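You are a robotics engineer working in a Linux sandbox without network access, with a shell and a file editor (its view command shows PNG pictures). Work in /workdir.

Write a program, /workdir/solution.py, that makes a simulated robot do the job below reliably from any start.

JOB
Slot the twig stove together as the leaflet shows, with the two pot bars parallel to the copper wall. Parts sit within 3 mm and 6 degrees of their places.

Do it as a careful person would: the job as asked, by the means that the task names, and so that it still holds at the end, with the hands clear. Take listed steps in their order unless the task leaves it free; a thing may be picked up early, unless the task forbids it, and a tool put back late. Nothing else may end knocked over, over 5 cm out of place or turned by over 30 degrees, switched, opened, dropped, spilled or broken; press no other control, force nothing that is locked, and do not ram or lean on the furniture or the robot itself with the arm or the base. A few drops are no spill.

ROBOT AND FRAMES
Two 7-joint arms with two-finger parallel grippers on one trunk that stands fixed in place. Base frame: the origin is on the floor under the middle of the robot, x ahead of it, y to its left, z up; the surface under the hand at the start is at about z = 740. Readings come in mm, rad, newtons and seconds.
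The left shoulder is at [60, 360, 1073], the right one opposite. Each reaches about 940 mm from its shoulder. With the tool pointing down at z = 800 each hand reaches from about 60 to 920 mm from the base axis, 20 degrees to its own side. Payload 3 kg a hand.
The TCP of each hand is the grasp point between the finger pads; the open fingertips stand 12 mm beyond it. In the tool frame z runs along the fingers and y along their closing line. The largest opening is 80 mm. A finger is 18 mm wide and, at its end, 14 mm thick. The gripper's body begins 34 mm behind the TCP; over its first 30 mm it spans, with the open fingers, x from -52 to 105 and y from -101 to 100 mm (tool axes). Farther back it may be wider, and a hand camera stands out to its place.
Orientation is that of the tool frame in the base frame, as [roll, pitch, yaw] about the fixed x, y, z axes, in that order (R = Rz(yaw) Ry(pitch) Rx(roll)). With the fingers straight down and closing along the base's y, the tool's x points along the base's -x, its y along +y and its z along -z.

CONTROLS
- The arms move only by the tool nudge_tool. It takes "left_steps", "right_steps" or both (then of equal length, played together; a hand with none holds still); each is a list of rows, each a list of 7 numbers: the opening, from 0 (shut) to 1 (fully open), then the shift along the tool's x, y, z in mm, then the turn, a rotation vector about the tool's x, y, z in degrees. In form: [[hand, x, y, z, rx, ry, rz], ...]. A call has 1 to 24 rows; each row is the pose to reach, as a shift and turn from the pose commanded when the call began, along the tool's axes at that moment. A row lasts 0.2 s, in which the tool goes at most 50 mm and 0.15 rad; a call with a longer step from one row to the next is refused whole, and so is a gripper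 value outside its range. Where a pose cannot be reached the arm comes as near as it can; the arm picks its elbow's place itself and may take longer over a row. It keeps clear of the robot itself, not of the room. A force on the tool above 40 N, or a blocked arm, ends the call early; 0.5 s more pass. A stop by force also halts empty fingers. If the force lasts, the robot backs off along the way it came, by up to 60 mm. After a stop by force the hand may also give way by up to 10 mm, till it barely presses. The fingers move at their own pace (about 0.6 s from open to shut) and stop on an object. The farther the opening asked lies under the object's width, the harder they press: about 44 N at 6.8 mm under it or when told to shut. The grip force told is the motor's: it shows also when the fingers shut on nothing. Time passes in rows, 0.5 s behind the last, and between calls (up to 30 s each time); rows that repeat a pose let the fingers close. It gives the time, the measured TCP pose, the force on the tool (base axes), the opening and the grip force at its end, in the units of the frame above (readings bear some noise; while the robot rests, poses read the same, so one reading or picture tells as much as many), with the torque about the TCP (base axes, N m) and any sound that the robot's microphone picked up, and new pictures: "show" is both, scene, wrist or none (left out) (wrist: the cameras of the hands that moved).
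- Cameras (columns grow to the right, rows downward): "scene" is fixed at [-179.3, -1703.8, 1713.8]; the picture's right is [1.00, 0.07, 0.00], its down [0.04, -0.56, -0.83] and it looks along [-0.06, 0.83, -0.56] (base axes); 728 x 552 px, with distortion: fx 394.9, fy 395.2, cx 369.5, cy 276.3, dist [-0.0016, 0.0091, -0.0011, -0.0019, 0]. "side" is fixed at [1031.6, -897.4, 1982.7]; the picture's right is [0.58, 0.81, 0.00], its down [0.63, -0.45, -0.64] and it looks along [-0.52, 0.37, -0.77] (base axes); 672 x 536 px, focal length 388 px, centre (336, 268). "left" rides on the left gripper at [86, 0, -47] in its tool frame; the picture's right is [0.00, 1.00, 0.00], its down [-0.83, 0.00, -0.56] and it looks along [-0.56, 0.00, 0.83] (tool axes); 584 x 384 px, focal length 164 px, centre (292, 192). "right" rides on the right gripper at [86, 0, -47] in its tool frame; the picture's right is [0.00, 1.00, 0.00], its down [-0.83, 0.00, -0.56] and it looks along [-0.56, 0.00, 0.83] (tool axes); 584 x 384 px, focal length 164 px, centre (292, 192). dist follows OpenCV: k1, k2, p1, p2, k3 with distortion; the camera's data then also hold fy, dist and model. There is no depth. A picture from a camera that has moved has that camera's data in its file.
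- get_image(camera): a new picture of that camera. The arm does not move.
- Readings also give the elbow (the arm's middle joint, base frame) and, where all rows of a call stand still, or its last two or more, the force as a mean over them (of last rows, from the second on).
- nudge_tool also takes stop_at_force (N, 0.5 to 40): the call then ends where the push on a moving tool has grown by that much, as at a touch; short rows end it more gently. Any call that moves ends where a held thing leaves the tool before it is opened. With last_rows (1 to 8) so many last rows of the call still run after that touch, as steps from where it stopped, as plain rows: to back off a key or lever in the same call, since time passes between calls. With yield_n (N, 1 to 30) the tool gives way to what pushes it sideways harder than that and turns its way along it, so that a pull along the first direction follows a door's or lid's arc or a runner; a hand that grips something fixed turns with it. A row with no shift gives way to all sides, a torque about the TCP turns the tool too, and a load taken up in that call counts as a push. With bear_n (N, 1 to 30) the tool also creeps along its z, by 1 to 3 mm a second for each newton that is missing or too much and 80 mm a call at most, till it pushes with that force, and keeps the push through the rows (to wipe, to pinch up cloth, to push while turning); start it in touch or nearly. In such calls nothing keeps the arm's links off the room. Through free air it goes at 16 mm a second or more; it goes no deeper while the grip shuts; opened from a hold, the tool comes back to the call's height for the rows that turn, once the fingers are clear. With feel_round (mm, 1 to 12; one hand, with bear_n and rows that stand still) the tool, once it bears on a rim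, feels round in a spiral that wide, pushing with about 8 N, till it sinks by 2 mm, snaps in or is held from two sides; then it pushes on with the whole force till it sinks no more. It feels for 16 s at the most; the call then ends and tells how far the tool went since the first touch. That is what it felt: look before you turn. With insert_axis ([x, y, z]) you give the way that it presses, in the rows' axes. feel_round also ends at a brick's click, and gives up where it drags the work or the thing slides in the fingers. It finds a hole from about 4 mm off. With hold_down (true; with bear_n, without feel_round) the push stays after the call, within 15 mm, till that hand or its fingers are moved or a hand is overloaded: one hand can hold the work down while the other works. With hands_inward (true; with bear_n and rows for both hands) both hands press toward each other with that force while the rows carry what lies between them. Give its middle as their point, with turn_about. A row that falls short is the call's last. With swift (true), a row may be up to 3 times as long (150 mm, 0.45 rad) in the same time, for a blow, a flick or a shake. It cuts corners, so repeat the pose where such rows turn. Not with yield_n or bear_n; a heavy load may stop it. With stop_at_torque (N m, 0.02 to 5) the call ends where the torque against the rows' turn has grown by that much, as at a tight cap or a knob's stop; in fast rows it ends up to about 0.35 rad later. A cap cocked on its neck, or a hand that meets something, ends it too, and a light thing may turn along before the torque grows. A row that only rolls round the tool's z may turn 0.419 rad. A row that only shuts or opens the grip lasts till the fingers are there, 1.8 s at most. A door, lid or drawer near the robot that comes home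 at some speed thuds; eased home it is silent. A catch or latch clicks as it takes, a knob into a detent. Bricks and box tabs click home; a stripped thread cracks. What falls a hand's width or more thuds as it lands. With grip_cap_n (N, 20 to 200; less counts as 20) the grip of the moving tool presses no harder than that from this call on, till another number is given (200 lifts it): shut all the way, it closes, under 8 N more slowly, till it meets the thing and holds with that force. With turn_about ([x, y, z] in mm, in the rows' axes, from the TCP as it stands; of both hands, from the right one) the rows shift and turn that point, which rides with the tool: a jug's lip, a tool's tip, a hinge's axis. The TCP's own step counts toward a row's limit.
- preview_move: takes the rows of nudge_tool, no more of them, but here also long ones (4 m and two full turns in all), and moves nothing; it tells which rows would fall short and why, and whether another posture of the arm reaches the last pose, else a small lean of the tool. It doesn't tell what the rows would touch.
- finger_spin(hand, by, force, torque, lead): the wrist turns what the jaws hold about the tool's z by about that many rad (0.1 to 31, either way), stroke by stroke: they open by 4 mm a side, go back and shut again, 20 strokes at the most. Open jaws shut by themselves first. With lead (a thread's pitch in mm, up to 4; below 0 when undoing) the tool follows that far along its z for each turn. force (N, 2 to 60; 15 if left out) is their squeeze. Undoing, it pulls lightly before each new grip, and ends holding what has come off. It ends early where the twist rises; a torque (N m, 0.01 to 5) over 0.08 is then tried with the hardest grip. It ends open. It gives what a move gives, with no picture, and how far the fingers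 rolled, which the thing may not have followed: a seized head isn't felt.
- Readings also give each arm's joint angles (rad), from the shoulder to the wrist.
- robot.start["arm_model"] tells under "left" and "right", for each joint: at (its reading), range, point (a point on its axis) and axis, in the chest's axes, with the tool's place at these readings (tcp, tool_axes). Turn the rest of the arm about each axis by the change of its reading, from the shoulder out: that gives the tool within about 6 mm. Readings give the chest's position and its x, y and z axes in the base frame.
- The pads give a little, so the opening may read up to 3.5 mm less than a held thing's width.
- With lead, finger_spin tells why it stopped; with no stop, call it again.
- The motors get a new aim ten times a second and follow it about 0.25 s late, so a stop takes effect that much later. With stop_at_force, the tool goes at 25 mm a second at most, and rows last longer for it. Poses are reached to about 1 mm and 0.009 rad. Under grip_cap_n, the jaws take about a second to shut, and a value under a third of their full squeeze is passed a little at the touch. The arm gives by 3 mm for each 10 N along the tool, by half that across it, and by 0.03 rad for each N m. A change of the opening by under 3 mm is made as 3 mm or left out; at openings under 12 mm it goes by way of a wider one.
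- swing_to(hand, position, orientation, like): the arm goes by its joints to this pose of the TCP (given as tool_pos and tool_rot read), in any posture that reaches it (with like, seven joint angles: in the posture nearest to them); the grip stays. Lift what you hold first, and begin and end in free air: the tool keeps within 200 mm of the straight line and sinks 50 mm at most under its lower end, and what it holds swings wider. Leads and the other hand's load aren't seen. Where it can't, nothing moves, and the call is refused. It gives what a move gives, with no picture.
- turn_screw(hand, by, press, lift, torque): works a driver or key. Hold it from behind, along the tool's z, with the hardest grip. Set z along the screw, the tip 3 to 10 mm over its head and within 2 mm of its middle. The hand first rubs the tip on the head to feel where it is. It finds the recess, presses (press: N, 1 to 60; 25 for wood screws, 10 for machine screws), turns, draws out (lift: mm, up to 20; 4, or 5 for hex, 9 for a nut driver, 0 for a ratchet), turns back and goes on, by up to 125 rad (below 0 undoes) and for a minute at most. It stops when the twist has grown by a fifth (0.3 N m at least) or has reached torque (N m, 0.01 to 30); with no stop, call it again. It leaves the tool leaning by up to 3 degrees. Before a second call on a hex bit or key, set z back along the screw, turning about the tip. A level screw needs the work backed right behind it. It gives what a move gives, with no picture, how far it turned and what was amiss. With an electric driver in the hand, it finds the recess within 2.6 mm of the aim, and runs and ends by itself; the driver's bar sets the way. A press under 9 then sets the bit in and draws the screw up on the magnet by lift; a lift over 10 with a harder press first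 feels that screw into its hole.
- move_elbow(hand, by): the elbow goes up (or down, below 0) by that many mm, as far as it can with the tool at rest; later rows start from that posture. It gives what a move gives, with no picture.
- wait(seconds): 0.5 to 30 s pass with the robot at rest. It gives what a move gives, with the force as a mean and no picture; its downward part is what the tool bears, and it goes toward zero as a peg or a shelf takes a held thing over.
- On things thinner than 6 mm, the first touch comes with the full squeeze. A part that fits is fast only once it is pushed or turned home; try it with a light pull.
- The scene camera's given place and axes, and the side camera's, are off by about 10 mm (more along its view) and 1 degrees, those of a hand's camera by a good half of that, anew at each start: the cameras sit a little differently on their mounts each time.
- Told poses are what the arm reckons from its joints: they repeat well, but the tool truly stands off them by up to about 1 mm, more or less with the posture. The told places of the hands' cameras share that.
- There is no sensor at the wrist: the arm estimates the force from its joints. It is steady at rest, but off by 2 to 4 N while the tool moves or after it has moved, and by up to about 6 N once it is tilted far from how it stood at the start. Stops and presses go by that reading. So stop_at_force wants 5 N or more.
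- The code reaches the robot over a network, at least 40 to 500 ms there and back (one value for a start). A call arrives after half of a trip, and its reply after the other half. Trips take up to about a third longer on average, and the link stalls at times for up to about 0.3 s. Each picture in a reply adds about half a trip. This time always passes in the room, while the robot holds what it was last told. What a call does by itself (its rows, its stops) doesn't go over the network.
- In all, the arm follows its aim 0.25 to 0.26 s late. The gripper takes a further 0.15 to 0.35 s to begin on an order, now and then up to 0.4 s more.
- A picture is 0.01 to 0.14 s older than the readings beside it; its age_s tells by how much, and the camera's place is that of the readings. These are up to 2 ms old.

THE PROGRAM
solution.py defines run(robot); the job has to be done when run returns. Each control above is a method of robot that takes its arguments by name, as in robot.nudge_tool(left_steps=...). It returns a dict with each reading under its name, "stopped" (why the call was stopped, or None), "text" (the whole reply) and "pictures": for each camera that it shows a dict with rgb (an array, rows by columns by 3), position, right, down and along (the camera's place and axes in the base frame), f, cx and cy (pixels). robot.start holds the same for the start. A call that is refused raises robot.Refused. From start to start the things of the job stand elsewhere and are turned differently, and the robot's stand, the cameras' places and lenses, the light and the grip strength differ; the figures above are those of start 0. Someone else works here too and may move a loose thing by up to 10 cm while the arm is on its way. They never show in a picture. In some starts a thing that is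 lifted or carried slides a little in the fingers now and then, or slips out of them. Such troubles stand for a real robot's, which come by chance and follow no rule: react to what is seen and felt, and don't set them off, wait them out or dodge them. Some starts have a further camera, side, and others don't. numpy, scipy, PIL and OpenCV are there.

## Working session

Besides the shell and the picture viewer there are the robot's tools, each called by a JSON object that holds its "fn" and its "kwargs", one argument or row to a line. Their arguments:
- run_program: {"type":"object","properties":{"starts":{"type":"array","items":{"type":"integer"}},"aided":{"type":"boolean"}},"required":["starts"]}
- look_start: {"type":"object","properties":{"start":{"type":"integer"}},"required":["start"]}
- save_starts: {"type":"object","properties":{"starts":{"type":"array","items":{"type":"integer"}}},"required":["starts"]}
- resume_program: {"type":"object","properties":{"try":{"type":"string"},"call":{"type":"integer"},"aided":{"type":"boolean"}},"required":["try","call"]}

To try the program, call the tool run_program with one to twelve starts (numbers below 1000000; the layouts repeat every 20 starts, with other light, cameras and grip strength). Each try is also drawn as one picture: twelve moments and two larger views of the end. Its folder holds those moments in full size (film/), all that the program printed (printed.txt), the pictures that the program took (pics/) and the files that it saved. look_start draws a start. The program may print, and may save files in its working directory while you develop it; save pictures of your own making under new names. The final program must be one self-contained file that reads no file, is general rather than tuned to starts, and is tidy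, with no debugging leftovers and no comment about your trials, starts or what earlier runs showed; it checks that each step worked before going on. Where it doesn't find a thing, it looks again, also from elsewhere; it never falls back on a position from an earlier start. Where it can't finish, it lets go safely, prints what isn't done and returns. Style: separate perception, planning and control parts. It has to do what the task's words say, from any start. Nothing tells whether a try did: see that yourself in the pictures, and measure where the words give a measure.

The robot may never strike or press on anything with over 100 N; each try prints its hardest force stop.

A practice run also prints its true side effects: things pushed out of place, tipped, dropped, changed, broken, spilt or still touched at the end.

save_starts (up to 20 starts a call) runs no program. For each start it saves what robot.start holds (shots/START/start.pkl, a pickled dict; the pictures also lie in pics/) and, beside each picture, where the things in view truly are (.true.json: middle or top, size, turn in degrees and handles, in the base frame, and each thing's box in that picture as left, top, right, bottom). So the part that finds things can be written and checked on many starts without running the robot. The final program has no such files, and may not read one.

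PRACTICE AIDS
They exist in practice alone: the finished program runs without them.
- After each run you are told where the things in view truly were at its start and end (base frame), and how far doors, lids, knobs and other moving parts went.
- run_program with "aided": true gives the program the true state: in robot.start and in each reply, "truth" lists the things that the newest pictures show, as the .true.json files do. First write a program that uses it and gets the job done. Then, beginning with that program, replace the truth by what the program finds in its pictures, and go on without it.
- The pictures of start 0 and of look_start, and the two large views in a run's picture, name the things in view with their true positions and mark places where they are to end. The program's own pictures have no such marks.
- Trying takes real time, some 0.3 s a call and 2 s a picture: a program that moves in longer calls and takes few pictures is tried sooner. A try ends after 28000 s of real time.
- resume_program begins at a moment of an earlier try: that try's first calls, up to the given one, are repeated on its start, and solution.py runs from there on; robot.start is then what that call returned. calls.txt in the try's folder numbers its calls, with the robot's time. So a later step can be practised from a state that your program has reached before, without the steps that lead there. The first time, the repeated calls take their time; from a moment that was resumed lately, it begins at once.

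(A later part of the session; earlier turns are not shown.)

```bash
cd /workdir && ls -la . src dev runs && cat src/10_model.py
```

```text
.:
total 60
drwxr-xr-x  9 agent agent  4096 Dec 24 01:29 .
drwxr-xr-x 22 root  root   4096 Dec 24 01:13 ..
drwxr-xr-x  2 agent agent  4096 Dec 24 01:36 dev
drwxr-xr-x  2 agent agent  4096 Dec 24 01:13 pics
drwxr-xr-x 12 agent agent  4096 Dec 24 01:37 runs
drwxr-xr-x 22 agent agent  4096 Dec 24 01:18 shots
-rw-r--r--  1 agent agent 22838 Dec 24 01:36 solution.py
drwxr-xr-x  2 agent agent  4096 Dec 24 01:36 src
drwxr-xr-x  3 agent agent  4096 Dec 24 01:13 start0
drwxr-xr-x  2 agent agent  4096 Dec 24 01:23 tmp

dev:
total 112
drwxr-xr-x 2 agent agent  4096 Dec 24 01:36 .
drwxr-xr-x 9 agent agent  4096 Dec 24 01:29 ..
-rw-r--r-- 1 agent agent  1670 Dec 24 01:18 base.py
-rw-r--r-- 1 agent agent   957 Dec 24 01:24 chk.py
-rw-r--r-- 1 agent agent  6547 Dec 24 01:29 exp1.py
-rw-r--r-- 1 agent agent  8373 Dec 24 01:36 exp2.py
-rw-r--r-- 1 agent agent 27007 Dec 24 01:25 fit003.pkl
-rw-r--r-- 1 agent agent 26981 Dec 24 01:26 fit003b.pkl
-rw-r--r-- 1 agent agent 12056 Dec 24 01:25 meas.py
-rw-r--r-- 1 agent agent  2340 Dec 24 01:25 meas2.py
-rw-r--r-- 1 agent agent   763 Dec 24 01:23 vis.py

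runs:
total 48
drwxr-xr-x 12 agent agent 4096 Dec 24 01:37 .
drwxr-xr-x  9 agent agent 4096 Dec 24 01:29 ..
drwxr-xr-x  4 agent agent 4096 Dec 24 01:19 002_start6
drwxr-xr-x  4 agent agent 4096 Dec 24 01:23 003_start6
drwxr-xr-x  4 agent agent 4096 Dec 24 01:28 004_start1
drwxr-xr-x  4 agent agent 4096 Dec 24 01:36 005_start6
drwxr-xr-x  4 agent agent 4096 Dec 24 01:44 006_start15
drwxr-xr-x  4 agent agent 4096 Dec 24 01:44 006_start17
drwxr-xr-x  4 agent agent 4096 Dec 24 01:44 006_start19
drwxr-xr-x  4 agent agent 4096 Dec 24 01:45 006_start2
drwxr-xr-x  4 agent agent 4096 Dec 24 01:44 006_start5
drwxr-xr-x  4 agent agent 4096 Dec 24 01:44 006_start8

src:
total 28
drwxr-xr-x 2 agent agent 4096 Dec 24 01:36 .
drwxr-xr-x 9 agent agent 4096 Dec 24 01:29 ..
-rw-r--r-- 1 agent agent 4993 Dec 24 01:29 10_model.py
-rw-r--r-- 1 agent agent 9472 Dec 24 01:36 20_shapes.py
"""Slots the twig stove together with the two arms.

The steps are the leaflet's: fire basket, four posts, three vented walls, the
copper wall, the top frame and the two pot bars.  The file has five parts:
the model (shapes of the kit and of the hands), perception (fits these shapes
to the hand cameras' pictures), planning (grasps and clear paths), control
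(arm moves) and the job itself.  Lengths are in mm and angles in degrees.
"""
import itertools
from dataclasses import dataclass, field

import cv2
import numpy as np
from scipy.spatial import cKDTree
from scipy.spatial.transform import Rotation


# =============================================================================
# Model: geometry helpers
# =============================================================================

X, Y, Z = np.eye(3)
SIGNS = (-1, 1)
CORNERS = tuple(itertools.product(SIGNS, SIGNS))


def turn(vector):
    """Rotation matrix of a rotation vector."""
    return cv2.Rodrigues(np.radians(np.asarray(vector, float)))[0]


def turn_vector(matrix):
    return Rotation.from_matrix(matrix).as_rotvec(degrees=True)


def compose(place, rotation):
    result = np.eye(4)
    result[:3, :3], result[:3, 3] = rotation, place
    return result


def pose(place=(0, 0, 0), vector=(0, 0, 0)):
    return compose(place, turn(vector))


def inverse(a):
    return compose(-a[:3, 3] @ a[:3, :3], a[:3, :3].T)


def apply(a, points):
    return np.asarray(points, float) @ a[:3, :3].T + a[:3, 3]


def shifted(a, by):
    return compose(a[:3, 3] + by, a[:3, :3])


def as_pose(six):
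    return pose(six[:3], six[3:])


def as_six(a):
    return np.r_[a[:3, 3], turn_vector(a[:3, :3])]


def distance(a, b):
    """How far two poses are apart: (mm, degrees)."""
    cosine = (np.sum(a[:3, :3] * b[:3, :3]) - 1) / 2
    return np.linalg.norm(a[:3, 3] - b[:3, 3]), np.degrees(np.arccos(np.clip(cosine, -1, 1)))


def unit(vector):
    return vector / max(np.linalg.norm(vector), 1e-9)


def heading(vector):
    return np.degrees(np.arctan2(vector[1], vector[0]))


def swing(a, b):
    """Rotation vector of the least turn that takes direction a to direction b."""
    axis = np.cross(a, b)
    return unit(axis) * np.degrees(np.arctan2(np.linalg.norm(axis), a @ b))


class Boxes:
    """A set of oriented boxes, which stands for solid things."""

    def __init__(self, centres=(), axes=(), halves=()):
        self.centres = np.reshape(centres, (-1, 3)).astype(float)
        self.axes = np.reshape(axes, (-1, 3, 3)).astype(float)
        self.halves = np.reshape(halves, (-1, 3)).astype(float)

    @classmethod
    def spanning(cls, *ranges):
        """Upright boxes, each given as (x0, x1, y0, y1, z0, z1)."""
        ends = np.reshape(ranges, (-1, 3, 2))
        return cls(ends.mean(2), [np.eye(3)] * len(ends), np.ptp(ends, axis=2) / 2)

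    def __add__(self, other):
        return Boxes(np.r_[self.centres, other.centres], np.r_[self.axes, other.axes],
                     np.r_[self.halves, other.halves])

    def at(self, a):
        return Boxes(apply(a, self.centres), a[:3, :3] @ self.axes, self.halves)

    def reach(self):
        """Half the extent of each box along the base axes."""
        return np.einsum("nij,nj->ni", abs(self.axes), self.halves)

    def lowest(self):
        return (self.centres - self.reach())[:, 2].min()

    def gap(self, other, enough=50.0):
        """Least distance to the other set (a lower bound; below 0 if they overlap)."""
        apart = abs(self.centres[:, None] - other.centres) - self.reach()[:, None] - other.reach()
        i, j = np.nonzero(apart.max(2) < enough)
        if not len(i):
            return enough
        a, b = self.axes[i].transpose(0, 2, 1), other.axes[j].transpose(0, 2, 1)
        crossed = np.cross(a[:, :, None], b[:, None]).reshape(-1, 9, 3)
        size = np.linalg.norm(crossed, axis=2, keepdims=True)
        ways = np.concatenate([a, b, np.where(size > 1e-3, crossed / (size + 1e-12), a[:, :1])], 1)
        gaps = (abs(ways @ (self.centres[i] - other.centres[j])[..., None])
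                - abs(ways @ self.axes[i]) @ self.halves[i][..., None]
                - abs(ways @ other.axes[j]) @ other.halves[j][..., None])
        return min(enough, gaps.max(1).min())

    def hide(self, eye, points, grow=-0.15):
        """Which of the points cannot be seen from the eye."""
        hidden = np.zeros(len(points), bool)
        rays = points - eye
        lengths = np.linalg.norm(rays, axis=1)
        for centre, axes, half in zip(self.centres, self.axes, self.halves + grow):
            offset = centre - eye
            near = np.flatnonzero((offset @ offset - (rays @ offset / lengths) ** 2 < half @ half) & ~hidden)
            ways = rays[near] @ axes + 1e-9
            a, b = (offset @ axes - half) / ways, (offset @ axes + half) / ways
            enter, leave = np.minimum(a, b).max(1), np.maximum(a, b).min(1)
            hidden[near] = (enter < leave) & (enter < 1) & (leave > 0)
        return hidden
```

```bash
cd /workdir && cat src/20_shapes.py && cat dev/exp2.py
```

```text
# =============================================================================
# Model: the kit and the hands
# =============================================================================

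PITCH = 54.0          # from the stove's middle to a post, along each side
PLATE_TOP = 12.0      # heights on the stove, from under the pan's feet
SOCKET_TOP = 32.0
POST_LENGTH = 102.0   # without its pin
WALL_HEIGHT = 81.4
COLLAR_TOP = 18.5     # heights on the frame
NOTCH_FLOOR = 6.5
BAR_REST = 3.5
NOTCH_OFFSET = 22.0
BOARD_THICKNESS = 9.0
TABLE_HEIGHT = 740.0


class Shape:
    """A kind of part: its solid, points along its edges, and the turns that leave it alike.

    Its origin is in the middle of its underside, as it stands in the stove.
    """

    def __init__(self, name, turns):
        self.name = name
        self.alike = [pose(vector=Z * 360 * k / turns) for k in range(turns)]
        self.solid = Boxes()
        self.points = np.zeros((0, 3))
        self.tangents = np.zeros((0, 3))

    def block(self, *ranges):
        self.solid += Boxes.spanning(ranges)

    def tube(self, x, y, outer, inner, z0, z1):
        (ox, oy), (ix, iy) = np.broadcast_to(outer, 2), np.broadcast_to(inner, 2)
        for s in SIGNS:
            self.block(x + s * ix, x + s * ox, y - oy, y + oy, z0, z1)
            self.block(x - ox, x + ox, y + s * iy, y + s * oy, z0, z1)

    def round_tube(self, outer, inner, z0, z1, staves=16):
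        half = inner * np.pi / staves
        for k in range(staves):
            stave = Boxes.spanning((inner - 0.3, outer - 0.6, -half, half, z0, z1))
            self.solid += stave.at(pose(vector=Z * 360 * k / staves))

    def add_edge(self, points, tangents):
        self.points = np.r_[self.points, points]
        self.tangents = np.r_[self.tangents, np.broadcast_to(tangents, points.shape)]

    def line(self, a, b, spacing=4.0):
        way = np.subtract(b, a)
        count = max(1, round(np.linalg.norm(way) / spacing))
        self.add_edge(a + np.outer((np.arange(count) + 0.75) / (count + 0.5), way), unit(way))

    def rectangle(self, x, y, z, half, spacing=4.0):
        hx, hy = np.broadcast_to(half, 2)
        for s in SIGNS:
            self.line((x - hx, y + s * hy, z), (x + hx, y + s * hy, z), spacing)
            self.line((x + s * hx, y - hy, z), (x + s * hx, y + hy, z), spacing)

    def uprights(self, x, y, z0, z1, half):
        hx, hy = np.broadcast_to(half, 2)
        for i, j in CORNERS:
            self.line((x + i * hx, y + j * hy, z0), (x + i * hx, y + j * hy, z1))

    def circle(self, centre, radius, count, u=X, v=Y):
        angles = np.arange(count) * 2 * np.pi / count
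        cos, sin = np.cos(angles)[:, None], np.sin(angles)[:, None]
        self.add_edge(centre + radius * (cos * u + sin * v), cos * v - sin * u)


def make_pan():
    shape = Shape("ash pan", 4)
    shape.block(-71, 71, -71, 71, 0, PLATE_TOP - 0.8)
    shape.rectangle(0, 0, PLATE_TOP - 0.8, 72)
    for x, y in np.multiply(CORNERS, PITCH):
        shape.tube(x, y, 11.3, 9.7, PLATE_TOP - 1, SOCKET_TOP)
        shape.uprights(x, y, PLATE_TOP, SOCKET_TOP, 11.3)
        for z, half in ((SOCKET_TOP, 11.3), (SOCKET_TOP, 9.7), (PLATE_TOP, 11.3)):
            shape.rectangle(x, y, z, half, 5)
    shape.round_tube(39, 37, PLATE_TOP - 1, 16)
    for radius, z in itertools.product((39, 37), (PLATE_TOP, 16)):
        shape.circle(Z * z, radius, 32)
    return shape


def make_basket():
    shape = Shape("fire basket", 24)
    shape.round_tube(36, 34.4, 0, 34)
    for yaw in (0, 30, 60):
        shape.solid += Boxes.spanning((-25, 25, -25, 25, 0, 2)).at(pose(vector=Z * yaw))
    for radius, z in ((36, 34), (34.4, 34), (36, 0)):
        shape.circle(Z * z, radius, 48)
    return shape


def make_post():
    shape = Shape("corner post", 4)
    shape.block(-8, 8, -8, 8, 0, POST_LENGTH)
    shape.block(-3.3, 3.3, -3.3, 3.3, POST_LENGTH, POST_LENGTH + 8)
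    shape.uprights(0, 0, 4, POST_LENGTH, 8)
    shape.circle(Z * (POST_LENGTH + 10), 1.5, 8)
    for face, s in itertools.product(shape.alike, SIGNS):
        shape.line(*apply(face, [(8, s * 1.3, 6), (8, s * 1.3, 92)]), 10)
        shape.line(*apply(face, [(8, s * 2.85, POST_LENGTH), (8, s * 8, POST_LENGTH)]), 2.5)
        shape.line(*apply(face, [(8, s * 2.85, POST_LENGTH), (4, s * 2.85, POST_LENGTH)]))
    return shape


def make_plate(name, half_length, half_thickness, height):
    shape = Shape(name, 2)
    shape.block(-half_length, half_length, -half_thickness, half_thickness, 0, height)
    shape.uprights(0, 0, 4, height - 4, (half_length, half_thickness))
    for y, z in itertools.product((-half_thickness, half_thickness), (0, height)):
        shape.line((4 - half_length, y, z), (half_length - 4, y, z))
    return shape


def make_vented_wall():
    shape = make_plate("vented wall", 49.5, 1, WALL_HEIGHT)
    for x, y, z in itertools.product(range(-30, 31, 15), SIGNS, (14, WALL_HEIGHT - 14)):
        shape.circle(np.array([x, y, z]), 3.3, 6, X, Z)
    return shape


def make_copper_wall():
    shape = make_plate("copper wall", 49.5, 1, WALL_HEIGHT)
    middle = WALL_HEIGHT / 2
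    for y, s in CORNERS:
        shape.line((-18, y, middle + 21 * s), (18, y, middle + 21 * s))
        shape.line((27 * s, y, middle - 13), (27 * s, y, middle + 13))
    return shape


def make_frame():
    """The pot bars lie along its x, in the notches of the collar."""
    shape = Shape("top frame", 2)
    shape.tube(0, 0, 64, 40, 0, 2.4)
    shape.tube(0, 0, 42.5, 40, 0, NOTCH_FLOOR)
    for z, half, spacing in ((2.4, 64, 5), (0, 64, 5), (0, 40, 5), (2.4, 42.5, 8)):
        shape.rectangle(0, 0, z, half, spacing)
    near, far = NOTCH_OFFSET - 2.6, NOTCH_OFFSET + 2.6
    for s in SIGNS:
        shape.block(-42.5, 42.5, s * 40, s * 42.5, 0, COLLAR_TOP)
        for y0, y1 in ((-42.5, -far), (-near, near), (far, 42.5)):
            shape.block(s * 40, s * 42.5, y0, y1, 0, COLLAR_TOP)
            for half in (40, 42.5):
                shape.line((s * half, y0 + 2, COLLAR_TOP), (s * half, y1 - 2, COLLAR_TOP), 5)
        for half in (40, 42.5):
            shape.line((-half, s * half, COLLAR_TOP), (half, s * half, COLLAR_TOP), 5)
    for i, j in CORNERS:
        shape.circle(np.array([i * PITCH, j * PITCH, 1.2]), 4.2, 10)
    return shape


PAN, BASKET, POST, FRAME = make_pan(), make_basket(), make_post(), make_frame()
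VENTED_WALL, COPPER_WALL = make_vented_wall(), make_copper_wall()
BAR = make_plate("pot bar", 58, 2, 24)

# The board's holders: the kind of part that each takes, and that part's pose on the board.
HOLDERS = ([(POST, pose((-95, -135 - 60 * k, 0))) for k in range(4)]
           + [(VENTED_WALL if k < 3 else COPPER_WALL, pose((-90 + 65 * k, 280, 0), -90 * Z)) for k in range(4)]
           + [(BAR, pose((50, -285 - 55 * k, 0))) for k in range(2)])


def make_board():
    """Its origin is on its top; its x points away from the robot."""
    shape = Shape("board", 1)
    shape.rectangle(0, 0, 0, (149.5, 379.5), 12)
    for kind, place in HOLDERS:
        x, y = place[:2, 3]
        half, height = {POST: ((15, 15), 14), BAR: ((65.5, 8.3), 8)}.get(kind, ((7.4, 57), 14))
        shape.tube(x, y, half, np.subtract(half, 5), 0, height)
        for z in (0, height):
            shape.rectangle(x, y, z, half, 8)
    return shape


BOARD = make_board()

# The room that the leaflet may take up behind the board, in the board's frame.
BEHIND_BOARD = Boxes.spanning((0, 200, -360, 360, 0, 310)).at(pose((165, 0, -BOARD_THICKNESS), 25 * Y))

# The hand in its tool frame: body, back, camera, the camera's stalk and wrist.
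HAND_BODY = Boxes.spanning((-23, 23, -101, 101, -64, -35), (-32, 32, -104, 104, -108, -64),
                           (-52, -23, -17, 17, -82, -35))
HAND_CAMERA = Boxes.spanning((72, 108, -15, 15, -74, -34), (50, 72, -9, 9, -80, -58), (23, 50, -9, 9, -92, -68))
WRIST = Boxes.spanning((-46, 46, -46, 46, -265, -108))
CAMERA_MOUNT = compose((86, 0, -47), turn(-34.25 * Y) @ turn(90 * Z))
FULL_OPENING = 80.0
SHOULDERS = {"left": np.array([60.0, 360.0, 1073.0]), "right": np.array([60.0, -360.0, 1073.0])}
OTHER = {"left": "right", "right": "left"}


def fingers(opening):
    y = opening / 2
    return Boxes.spanning(*[(-9, 9, s * y, s * (y + 14), -10, 11) for s in SIGNS],
                          *[(-11, 11, s * (y + 4), s * (y + 26), -36, -10) for s in SIGNS])


def hand_solid(opening):
    return fingers(opening) + HAND_BODY + HAND_CAMERA + WRIST


@dataclass(eq=False)
class Seat:
    """A part's place on the stove."""
    shape: Shape
    pose: np.ndarray    # in the pan's frame, whose x points away from the robot
    depth: float        # from where the part first meets the stove to where it rests


def leaflet_steps():
    """The seats, step by step.  The copper wall faces the robot and the bars run along it."""
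    across = -90 * Z
    top = PLATE_TOP + POST_LENGTH
    groove = top - SOCKET_TOP
    return [
        [Seat(BASKET, pose(Z * PLATE_TOP), 4)],
        [Seat(POST, pose((-i * PITCH, j * PITCH, PLATE_TOP)), SOCKET_TOP - PLATE_TOP) for i, j in CORNERS],
        [Seat(VENTED_WALL, pose((PITCH, 0, SOCKET_TOP), across), groove)]
        + [Seat(VENTED_WALL, pose((0, s * PITCH, SOCKET_TOP)), groove) for s in SIGNS],
        [Seat(COPPER_WALL, pose((-PITCH, 0, SOCKET_TOP), across), groove)],
        [Seat(FRAME, pose(Z * top, across), 10)],
        [Seat(BAR, pose((-s * NOTCH_OFFSET, 0, top + BAR_REST), across), COLLAR_TOP - BAR_REST) for s in SIGNS],
    ]


import pickle
np.set_printoptions(precision=1,suppress=True,linewidth=200)
DOWN=np.diag([-1.,1,-1])
def stretch(side,T):
    v=T[:3,3]-207*T[:3,2]-SHOULDERS[side]; a=v@T[:3,2]
    return np.hypot(a,np.sqrt(v@v-a*a)-88)
def split(side,T):
    lean=swing(-Z,T[:3,2]); yaw=heading(turn(-lean)@-T[:3,0])
    mid=heading(T[:3,3]-207*T[:3,2]-SHOULDERS[side])+(45 if side=='right' else -45)
    tw=(yaw-mid+180)%360-180
    return lean,mid+tw,tw
def between(side,a,b,mm,deg):
    (l0,y0,_),(l1,y1,_)=split(side,a),split(side,b)
    n=max(1,int(np.ceil(max(distance(a,b)[0]/mm,(abs(y1-y0)+np.linalg.norm(l1-l0))/deg))))
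    return [compose(a[:3,3]+t*(b[:3,3]-a[:3,3]),turn(l0+t*(l1-l0))@turn(Z*(y0+t*(y1-y0)))@DOWN) for t in np.arange(1,n+1)/n]
class A:
    def __init__(s,robot,side): s.r=robot;s.side=side;s.last=robot.start;s.op=80
    @property
    def T(s): return compose(s.last[s.side+'_tool_pos'],Rotation.from_euler('xyz',s.last[s.side+'_tool_rot']).as_matrix())
    def move(s,*W,op=None,mm=35,hold=1,**kw):
        if op is not None: s.op=op
        P=[];a=s.T
        for b in W: P+=between(s.side,a,b,mm,7.5)+[b]*hold; a=b
        while P:
            ch,P=P[:22],P[22:]
            rows=[[s.op/80,*map(float,as_six(inverse(s.T)@p))] for p in ch]
            s.last=s.r.nudge_tool(**{s.side+'_steps':rows},**kw)
            ex=[k for k in s.last if not k.startswith(('left','right','chest')) and k not in('stopped','text','time_s','truth','pictures')]
            if ex and not s.last['stopped']: print('   EXTRA',{k:s.last[k] for k in ex})
            if s.last['stopped']:
                print('   STOP',s.last['time_s'],s.last['stopped'][:(40 if 'as was asked' in s.last['stopped'] else 400)],[(k,s.last[k]) for k in ex if not k.startswith('stopped')]); return False
        return True
NAMES={'black fire basket':BASKET,'grooved corner post':POST,'vented stove wall':VENTED_WALL,'copper feed wall':COPPER_WALL,'black top frame':FRAME,'pot bar':BAR,'square ash pan':PAN,'twig stove board':BOARD}
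def tpose(t):
    sh=NAMES[t['name']]; c=np.array(t['centre']); R=turn(Z*(t['yaw']+(90 if sh in(PAN,BOARD) else 0)))
    if sh is BASKET: R=turn(-Y*t['tilt'])
    T=compose(c-R[:,2]*t['size'][2]/2,R)
    if t['tilt']<3 and T[2,3]<752: T[2,3]=749
    return T
def grasps(sh):
    S={POST:[((0,0,88),y,34) for y in(0,90,180,270)],BASKET:[((0,0,24),y,80) for y in range(0,360,30)],BAR:[((u,0,23),y,16) for y in(0,180) for u in(0,-20,20)],
       FRAME:[(turn(Z*k)@[0,41.25,15],k+y,24) for k in(0,90,180,270) for y in(0,180)]}.get(sh,[((0,0,72),y,22) for y in(0,180)])
    return [(compose(np.array(p)+(Z*abs(t)/12 if sh is FRAME else 0),turn(Z*y)@turn(-Y*t)@DOWN),o,abs(t)+abs(p[0])*(sh is BAR)) for p,y,o in S for t in(0,10,-10,20,-20,30,-30,40,-40)]
def run(robot):
    arms={s:A(robot,s) for s in SHOULDERS}
    things=[[NAMES[t['name']],tpose(t),False,t['name']] for t in robot.start['truth'] if t['name'] in NAMES]
    cw=[t for t in things if t[0] is COPPER_WALL][0][1][:3,3]
    things=[t for t in things if t[0] not in(PAN,BOARD)]
    pan=pose(cw-[80,280,0]); things+=[[PAN,pan,True,''],[BOARD,pose(cw-[105,280,0]),True,'']]
    park={s:compose((400,SHOULDERS[s][1]*1.2,1020),DOWN) for s in arms}
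    cnt=[0]
    def save(tag,r,**kw):
        cnt[0]+=1; pickle.dump(dict(r,**kw),open(f"{cnt[0]:03d}_{tag}.pkl",'wb'))
    save('start',robot.start,things=[(t[0].name,t[1]) for t in things])
    for s in arms: arms[s].move(park[s])
    for s in arms:
        sg=1 if s=='right' else -1; az=heading(pan[:3,3]-SHOULDERS[s])
        for dy,pt,d in((0,35,170),(-55*sg,0,90),(75*sg,0,90)):
            R=turn(Z*(az+dy))@turn(-Y*pt)@DOWN; T=compose(pan[:3,3]+Z*200-turn(Z*(az+dy))@X*d-R@CAMERA_MOUNT[:3,3],R)
            while stretch(s,T)>690: T=shifted(T,-turn(Z*az)@X*10)
            arms[s].move(T,hold=2,show='wrist'); save('cal',arms[s].last)
        arms[s].move(park[s])
    def station(s,work,target):
        C=[]; az=heading(target-SHOULDERS[s])
        for da in(-30,-15,0,15,30,45,-45):
            for D in(230,260,290,320,350):
                R=turn(Z*(az+da))@turn(-Y*30)@DOWN; u=turn(Z*(az+da))@X; c=target-u*D; c[2]=749+200
                T=compose(c-R@CAMERA_MOUNT[:3,3],R)
                if not 300<stretch(s,T)<690 or hand_solid(80).at(T).gap(hand_solid(20).at(work))<45: continue
                C.append((D+abs(da)*.5+150*(1-abs(u@work[:3,1])),len(C),T,D,da))
        return min(C)[2:] if C else (None,0,0)
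    def tr(a,name,near,rep=None):
        c=[t for t in (rep or a.last)['truth'] if t['name']==name]
        if not c: return None
        return min(c,key=lambda t:np.linalg.norm(np.array(t['centre'])-near))
    lastside=None
    for seat in sum(leaflet_steps(),[]):
        sh=seat.shape; C=[]
        for th in things:
            if th[0] is not sh or th[2]: continue
            for side in arms:
                for G,o,cost in grasps(sh):
                    pk=th[1]@G
                    if stretch(side,pk)>712 or abs(split(side,pk)[2])>145: continue
                    for al in sh.alike:
                        pl=pan@seat.pose@al@G; st=max(stretch(side,pl),stretch(side,pk),stretch(side,shifted(pl,Z*seat.depth)))
                        if st>716 or abs(split(side,pl)[2])>145: continue
                        C.append((cost+3*(side!=lastside)+max(0,st-670)*.8+st*.02+.03*(abs(split(side,pk)[1])+abs(split(side,pl)[1])),side,th,G,o,pk,pl))
        C.sort(key=lambda c:c[0])
        for c,side,th,G,o,pk,pl in C:
            ob=sum((t[0].solid.at(t[1]) for t in things if t is not th),Boxes())
            if hand_solid(o).at(pk).gap(ob)>2 and hand_solid(14).at(pl).gap(ob)>-.5: break
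        else: print('NO PLAN',sh.name,len(C)); continue
        a=arms[side]
        if lastside not in(None,side): arms[lastside].move(park[lastside])
        lastside=side
        print(sh.name,side,round(c),'lean',split(side,pk)[0],'t',a.last['time_s'])
        def up(T,z=990): return shifted(T,Z*(z-T[2,3]))
        a.move(up(pk),shifted(pk,Z*50),op=o,hold=2,show='wrist'); save('pre',a.last,shape=sh.name,P=th[1])
        t=tr(a,th[3],th[1][:3,3])
        if t and distance(tpose(t),th[1])[0]>3:
            print('   MOVED',t,th[1][:3,3]); th[1]=tpose(t); pk=th[1]@G; a.move(shifted(pk,Z*50))
        a.move(pk,mm=20,hold=2); a.move(a.T,op=0,hold=2)
        def rep(tag):
            t=tr(a,th[3],a.T[:3,3])
            print('  ',tag,'w',a.last[side+'_width'],a.last[side+'_gripper_force'],'F',a.last[side+'_contact_force'],t and (apply(inverse(a.T),t['centre'])-apply(inverse(G),Z*t['size'][2]/2),t['centre'],t['yaw'],t['tilt']))
            return t
        rep('grip')
        z=895+G[2,3]
        ok=a.move(up(pk,z),mm=25); rep('lift')
        ok=ok and a.move(up(pl,max(z,pl[2,3]+seat.depth+14)),shifted(pl,Z*(seat.depth+4)),mm=25,hold=2); t=rep('hover')
        if not ok or a.last[side+'_width']<.3:
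            print('   LOST',a.last['text'][-300:],a.T[:3,3]); r=robot.nudge_tool(left_steps=[[arms['left'].op/80,0,0,0,0,0,0]],right_steps=[[arms['right'].op/80,0,0,0,0,0,0]],show='both'); print('   ',tr(a,th[3],a.T[:3,3],r)); save('lost',r)
            th[2]=True; a.move(up(a.T),op=40); continue
        b=arms[OTHER[side]]; S,D,da=station(b.side,a.T,(pan@seat.pose)[:3,3])
        if S is not None:
            b.move(S,op=80,mm=45,hold=2,show='wrist'); print('   obs',D,da,np.round(distance(b.T,S),1),b.last[b.side+'_joint angles']); r=b.last; a.last=r
            g=robot.get_image(camera=side); r['pictures'].update(g['pictures']); r['truth']=r['truth']+[x for x in g['truth'] if x not in r['truth']]; save('hover',r,shape=sh.name,G=G,side=side,seat=seat.pose); t=rep('hove2')
            b.move(park[b.side],mm=45)
        p=tr(a,'square ash pan',pan[:3,3])
        if p and distance(tpose(p),pan)[0]>.9: print('   PAN',p); pan[:]=tpose(p)
        if t:
            e=((pan@seat.pose)[:3,3]-t['centre'])*[1,1,0]
            a.move(shifted(a.T,e))
        z0=pl[2,3]; a.move(up(a.T,z0-4),mm=10,stop_at_force=7); print('   dz',round(a.T[2,3]-z0,1)); rep('seat')
        a.move(a.T,op=min(80,a.last[side+'_width']+11),hold=2); a.move(up(a.T,950),mm=25,hold=2,show='wrist'); save('after',a.last,shape=sh.name,seat=seat.pose)
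        t=tr(a,th[3],(pan@seat.pose)[:3,3]+Z*30); print('   end',t and (np.array(t['centre'])-Z*t['size'][2]/2-(pan@seat.pose)[:3,3],t['yaw'],t['tilt']))
        th[1]=pan@seat.pose; th[2]=True
```

```bash
cd /workdir && cat runs/006_start2/printed.txt | cut -c1-260 | grep -n -E "STOP|obs|lean|LOST|MOVED|PAN" | head -60; ls runs/006_start2 runs/006_start2/film | head -80
```

```text
1:fire basket right 41 lean [ 10.  -17.3   0. ] t 41.5
5:   obs 260 -45 [1.5 0.5] [0.368, 0.522, -0.044, 1.733, 0.717, 0.726, -1.513]
7:   STOP 72.7 stopped in row 3 (right hand): the force []
11:corner post right 23 lean [  0. -10.   0.] t 77.1
15:   obs 290 -45 [1.4 0.3] [0.319, 0.689, 0.012, 1.457, 0.627, 0.815, -1.433]
17:   STOP 104.6 stopped in row 4 (right hand): the force []
21:corner post right 40 lean [ -0. -20.   0.] t 108.6
25:   obs 290 -45 [0.9 0.2] [0.309, 0.538, -0.119, 1.703, 0.759, 0.771, -1.56]
27:   STOP 136.6 stopped in row 4 (right hand): the force []
31:corner post right 12 lean [ 0. -0.  0.] t 140.8
35:   obs 290 -45 [0.6 0.2] [0.483, 0.445, -0.117, 1.848, 0.792, 0.738, -1.618]
37:   STOP 169.3 stopped in row 4 (right hand): the force []
41:corner post right 13 lean [ 0. -0.  0.] t 173.5
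45:   obs 260 -15 [1.4 0.3] [0.716, 0.178, -0.192, 2.327, 0.894, 0.209, -1.103]
47:   STOP 202.1 stopped in row 4 (right hand): the force []
51:vented wall right 57 lean [10. -0.  0.] t 206.1
55:   obs 290 15 [0.7 0.2] [0.604, 0.387, -0.033, 2.032, -0.574, 0.26, 0.836]
60:vented wall left 60 lean [-40.  -0.   0.] t 230.6
64:   obs 320 45 [0.7 0.4] [-0.066, 0.239, 0.056, 2.145, 0.777, 0.675, -1.723]
66:   STOP 280.6 stopped in row 11 (left hand): the force []
70:vented wall left 29 lean [-10.  -0.   0.] t 284.4
74:   obs 260 15 [1.2 0.2] [-0.033, 0.267, 0.454, 2.272, 0.389, 0.143, -0.719]
76:   STOP 317.0 stopped in row 11 (left hand): the force []
80:copper wall left 45 lean [ 0. -0.  0.] t 321.0
84:   obs 290 -15 [0.5 0.2] [-1.096, -0.183, 1.614, 2.611, -0.281, 0.035, 0.679]
86:   STOP 350.4 stopped in row 10 (left hand): the force []
90:   STOP 358.9 stopped in row 14 (left hand): the arm was blocked (forearm on something outside); the commanded pose is now the measured one [('the left forearm leant on something, up to 102 N', ''), ('hardest press of base, trunk or arm so far', '36 N'), ('sto
91:top frame right 16 lean [ 0. -0.  0.] t 344.4
93:   MOVED {'name': 'black top frame', 'centre': [720.0, -249.0, 758.0], 'size': [128.0, 128.0, 19.0], 'yaw': -92.0, 'tilt': 0, 'foot_top_z': [749.0, 768.0]} [ 779. -245.  749.]
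103:   obs 260 -45 [0.3 0.1] [0.759, 0.585, -0.52, 1.705, 1.011, 0.874, -1.653]
105:   STOP 383.1 stopped in row 12 (left hand): the arm was blocked; the commanded pose is now the measured one [('the left forearm leant on something, up to 36 N', ''), ('hardest press of base, trunk or arm so far', '36 N'), ('stops so far', 2)]
106:   EXTRA {'the left forearm leant on something, up to 12 N': '', 'hardest press of base, trunk or arm so far': '36 N', 'stops so far': 2}
107:   EXTRA {'the left forearm leant on something, up to 11 N': '', 'hardest press of base, trunk or arm so far': '36 N', 'stops so far': 2}
110:   EXTRA {'the left forearm leant on something, up to 12 N': '', 'hardest press of base, trunk or arm so far': '36 N', 'stops so far': 2}
111:   EXTRA {'the left forearm leant on something, up to 12 N': '', 'hardest press of base, trunk or arm so far': '36 N', 'stops so far': 2}
runs/006_start2:
001_start.pkl
002_cal.pkl
003_cal.pkl
004_cal.pkl
005_cal.pkl
006_cal.pkl
007_cal.pkl
008_pre.pkl
009_hover.pkl
010_after.pkl
011_pre.pkl
012_hover.pkl
013_after.pkl
014_pre.pkl
015_hover.pkl
016_after.pkl
017_pre.pkl
018_hover.pkl
019_after.pkl
020_pre.pkl
021_hover.pkl
022_after.pkl
023_pre.pkl
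024_hover.pkl
025_after.pkl
026_pre.pkl
027_hover.pkl
028_after.pkl
029_pre.pkl
030_hover.pkl
031_after.pkl
032_pre.pkl
033_hover.pkl
034_after.pkl
035_pre.pkl
036_hover.pkl
037_after.pkl
calls.txt
film
film.png
pics
printed.txt
solution.py

runs/006_start2/film:
00_0s.png
01_19s.png
02_48s.png
03_70s.png
04_101s.png
05_119s.png
06_156s.png
07_189s.png
08_239s.png
09_281s.png
10_350s.png
11_391s.png
```

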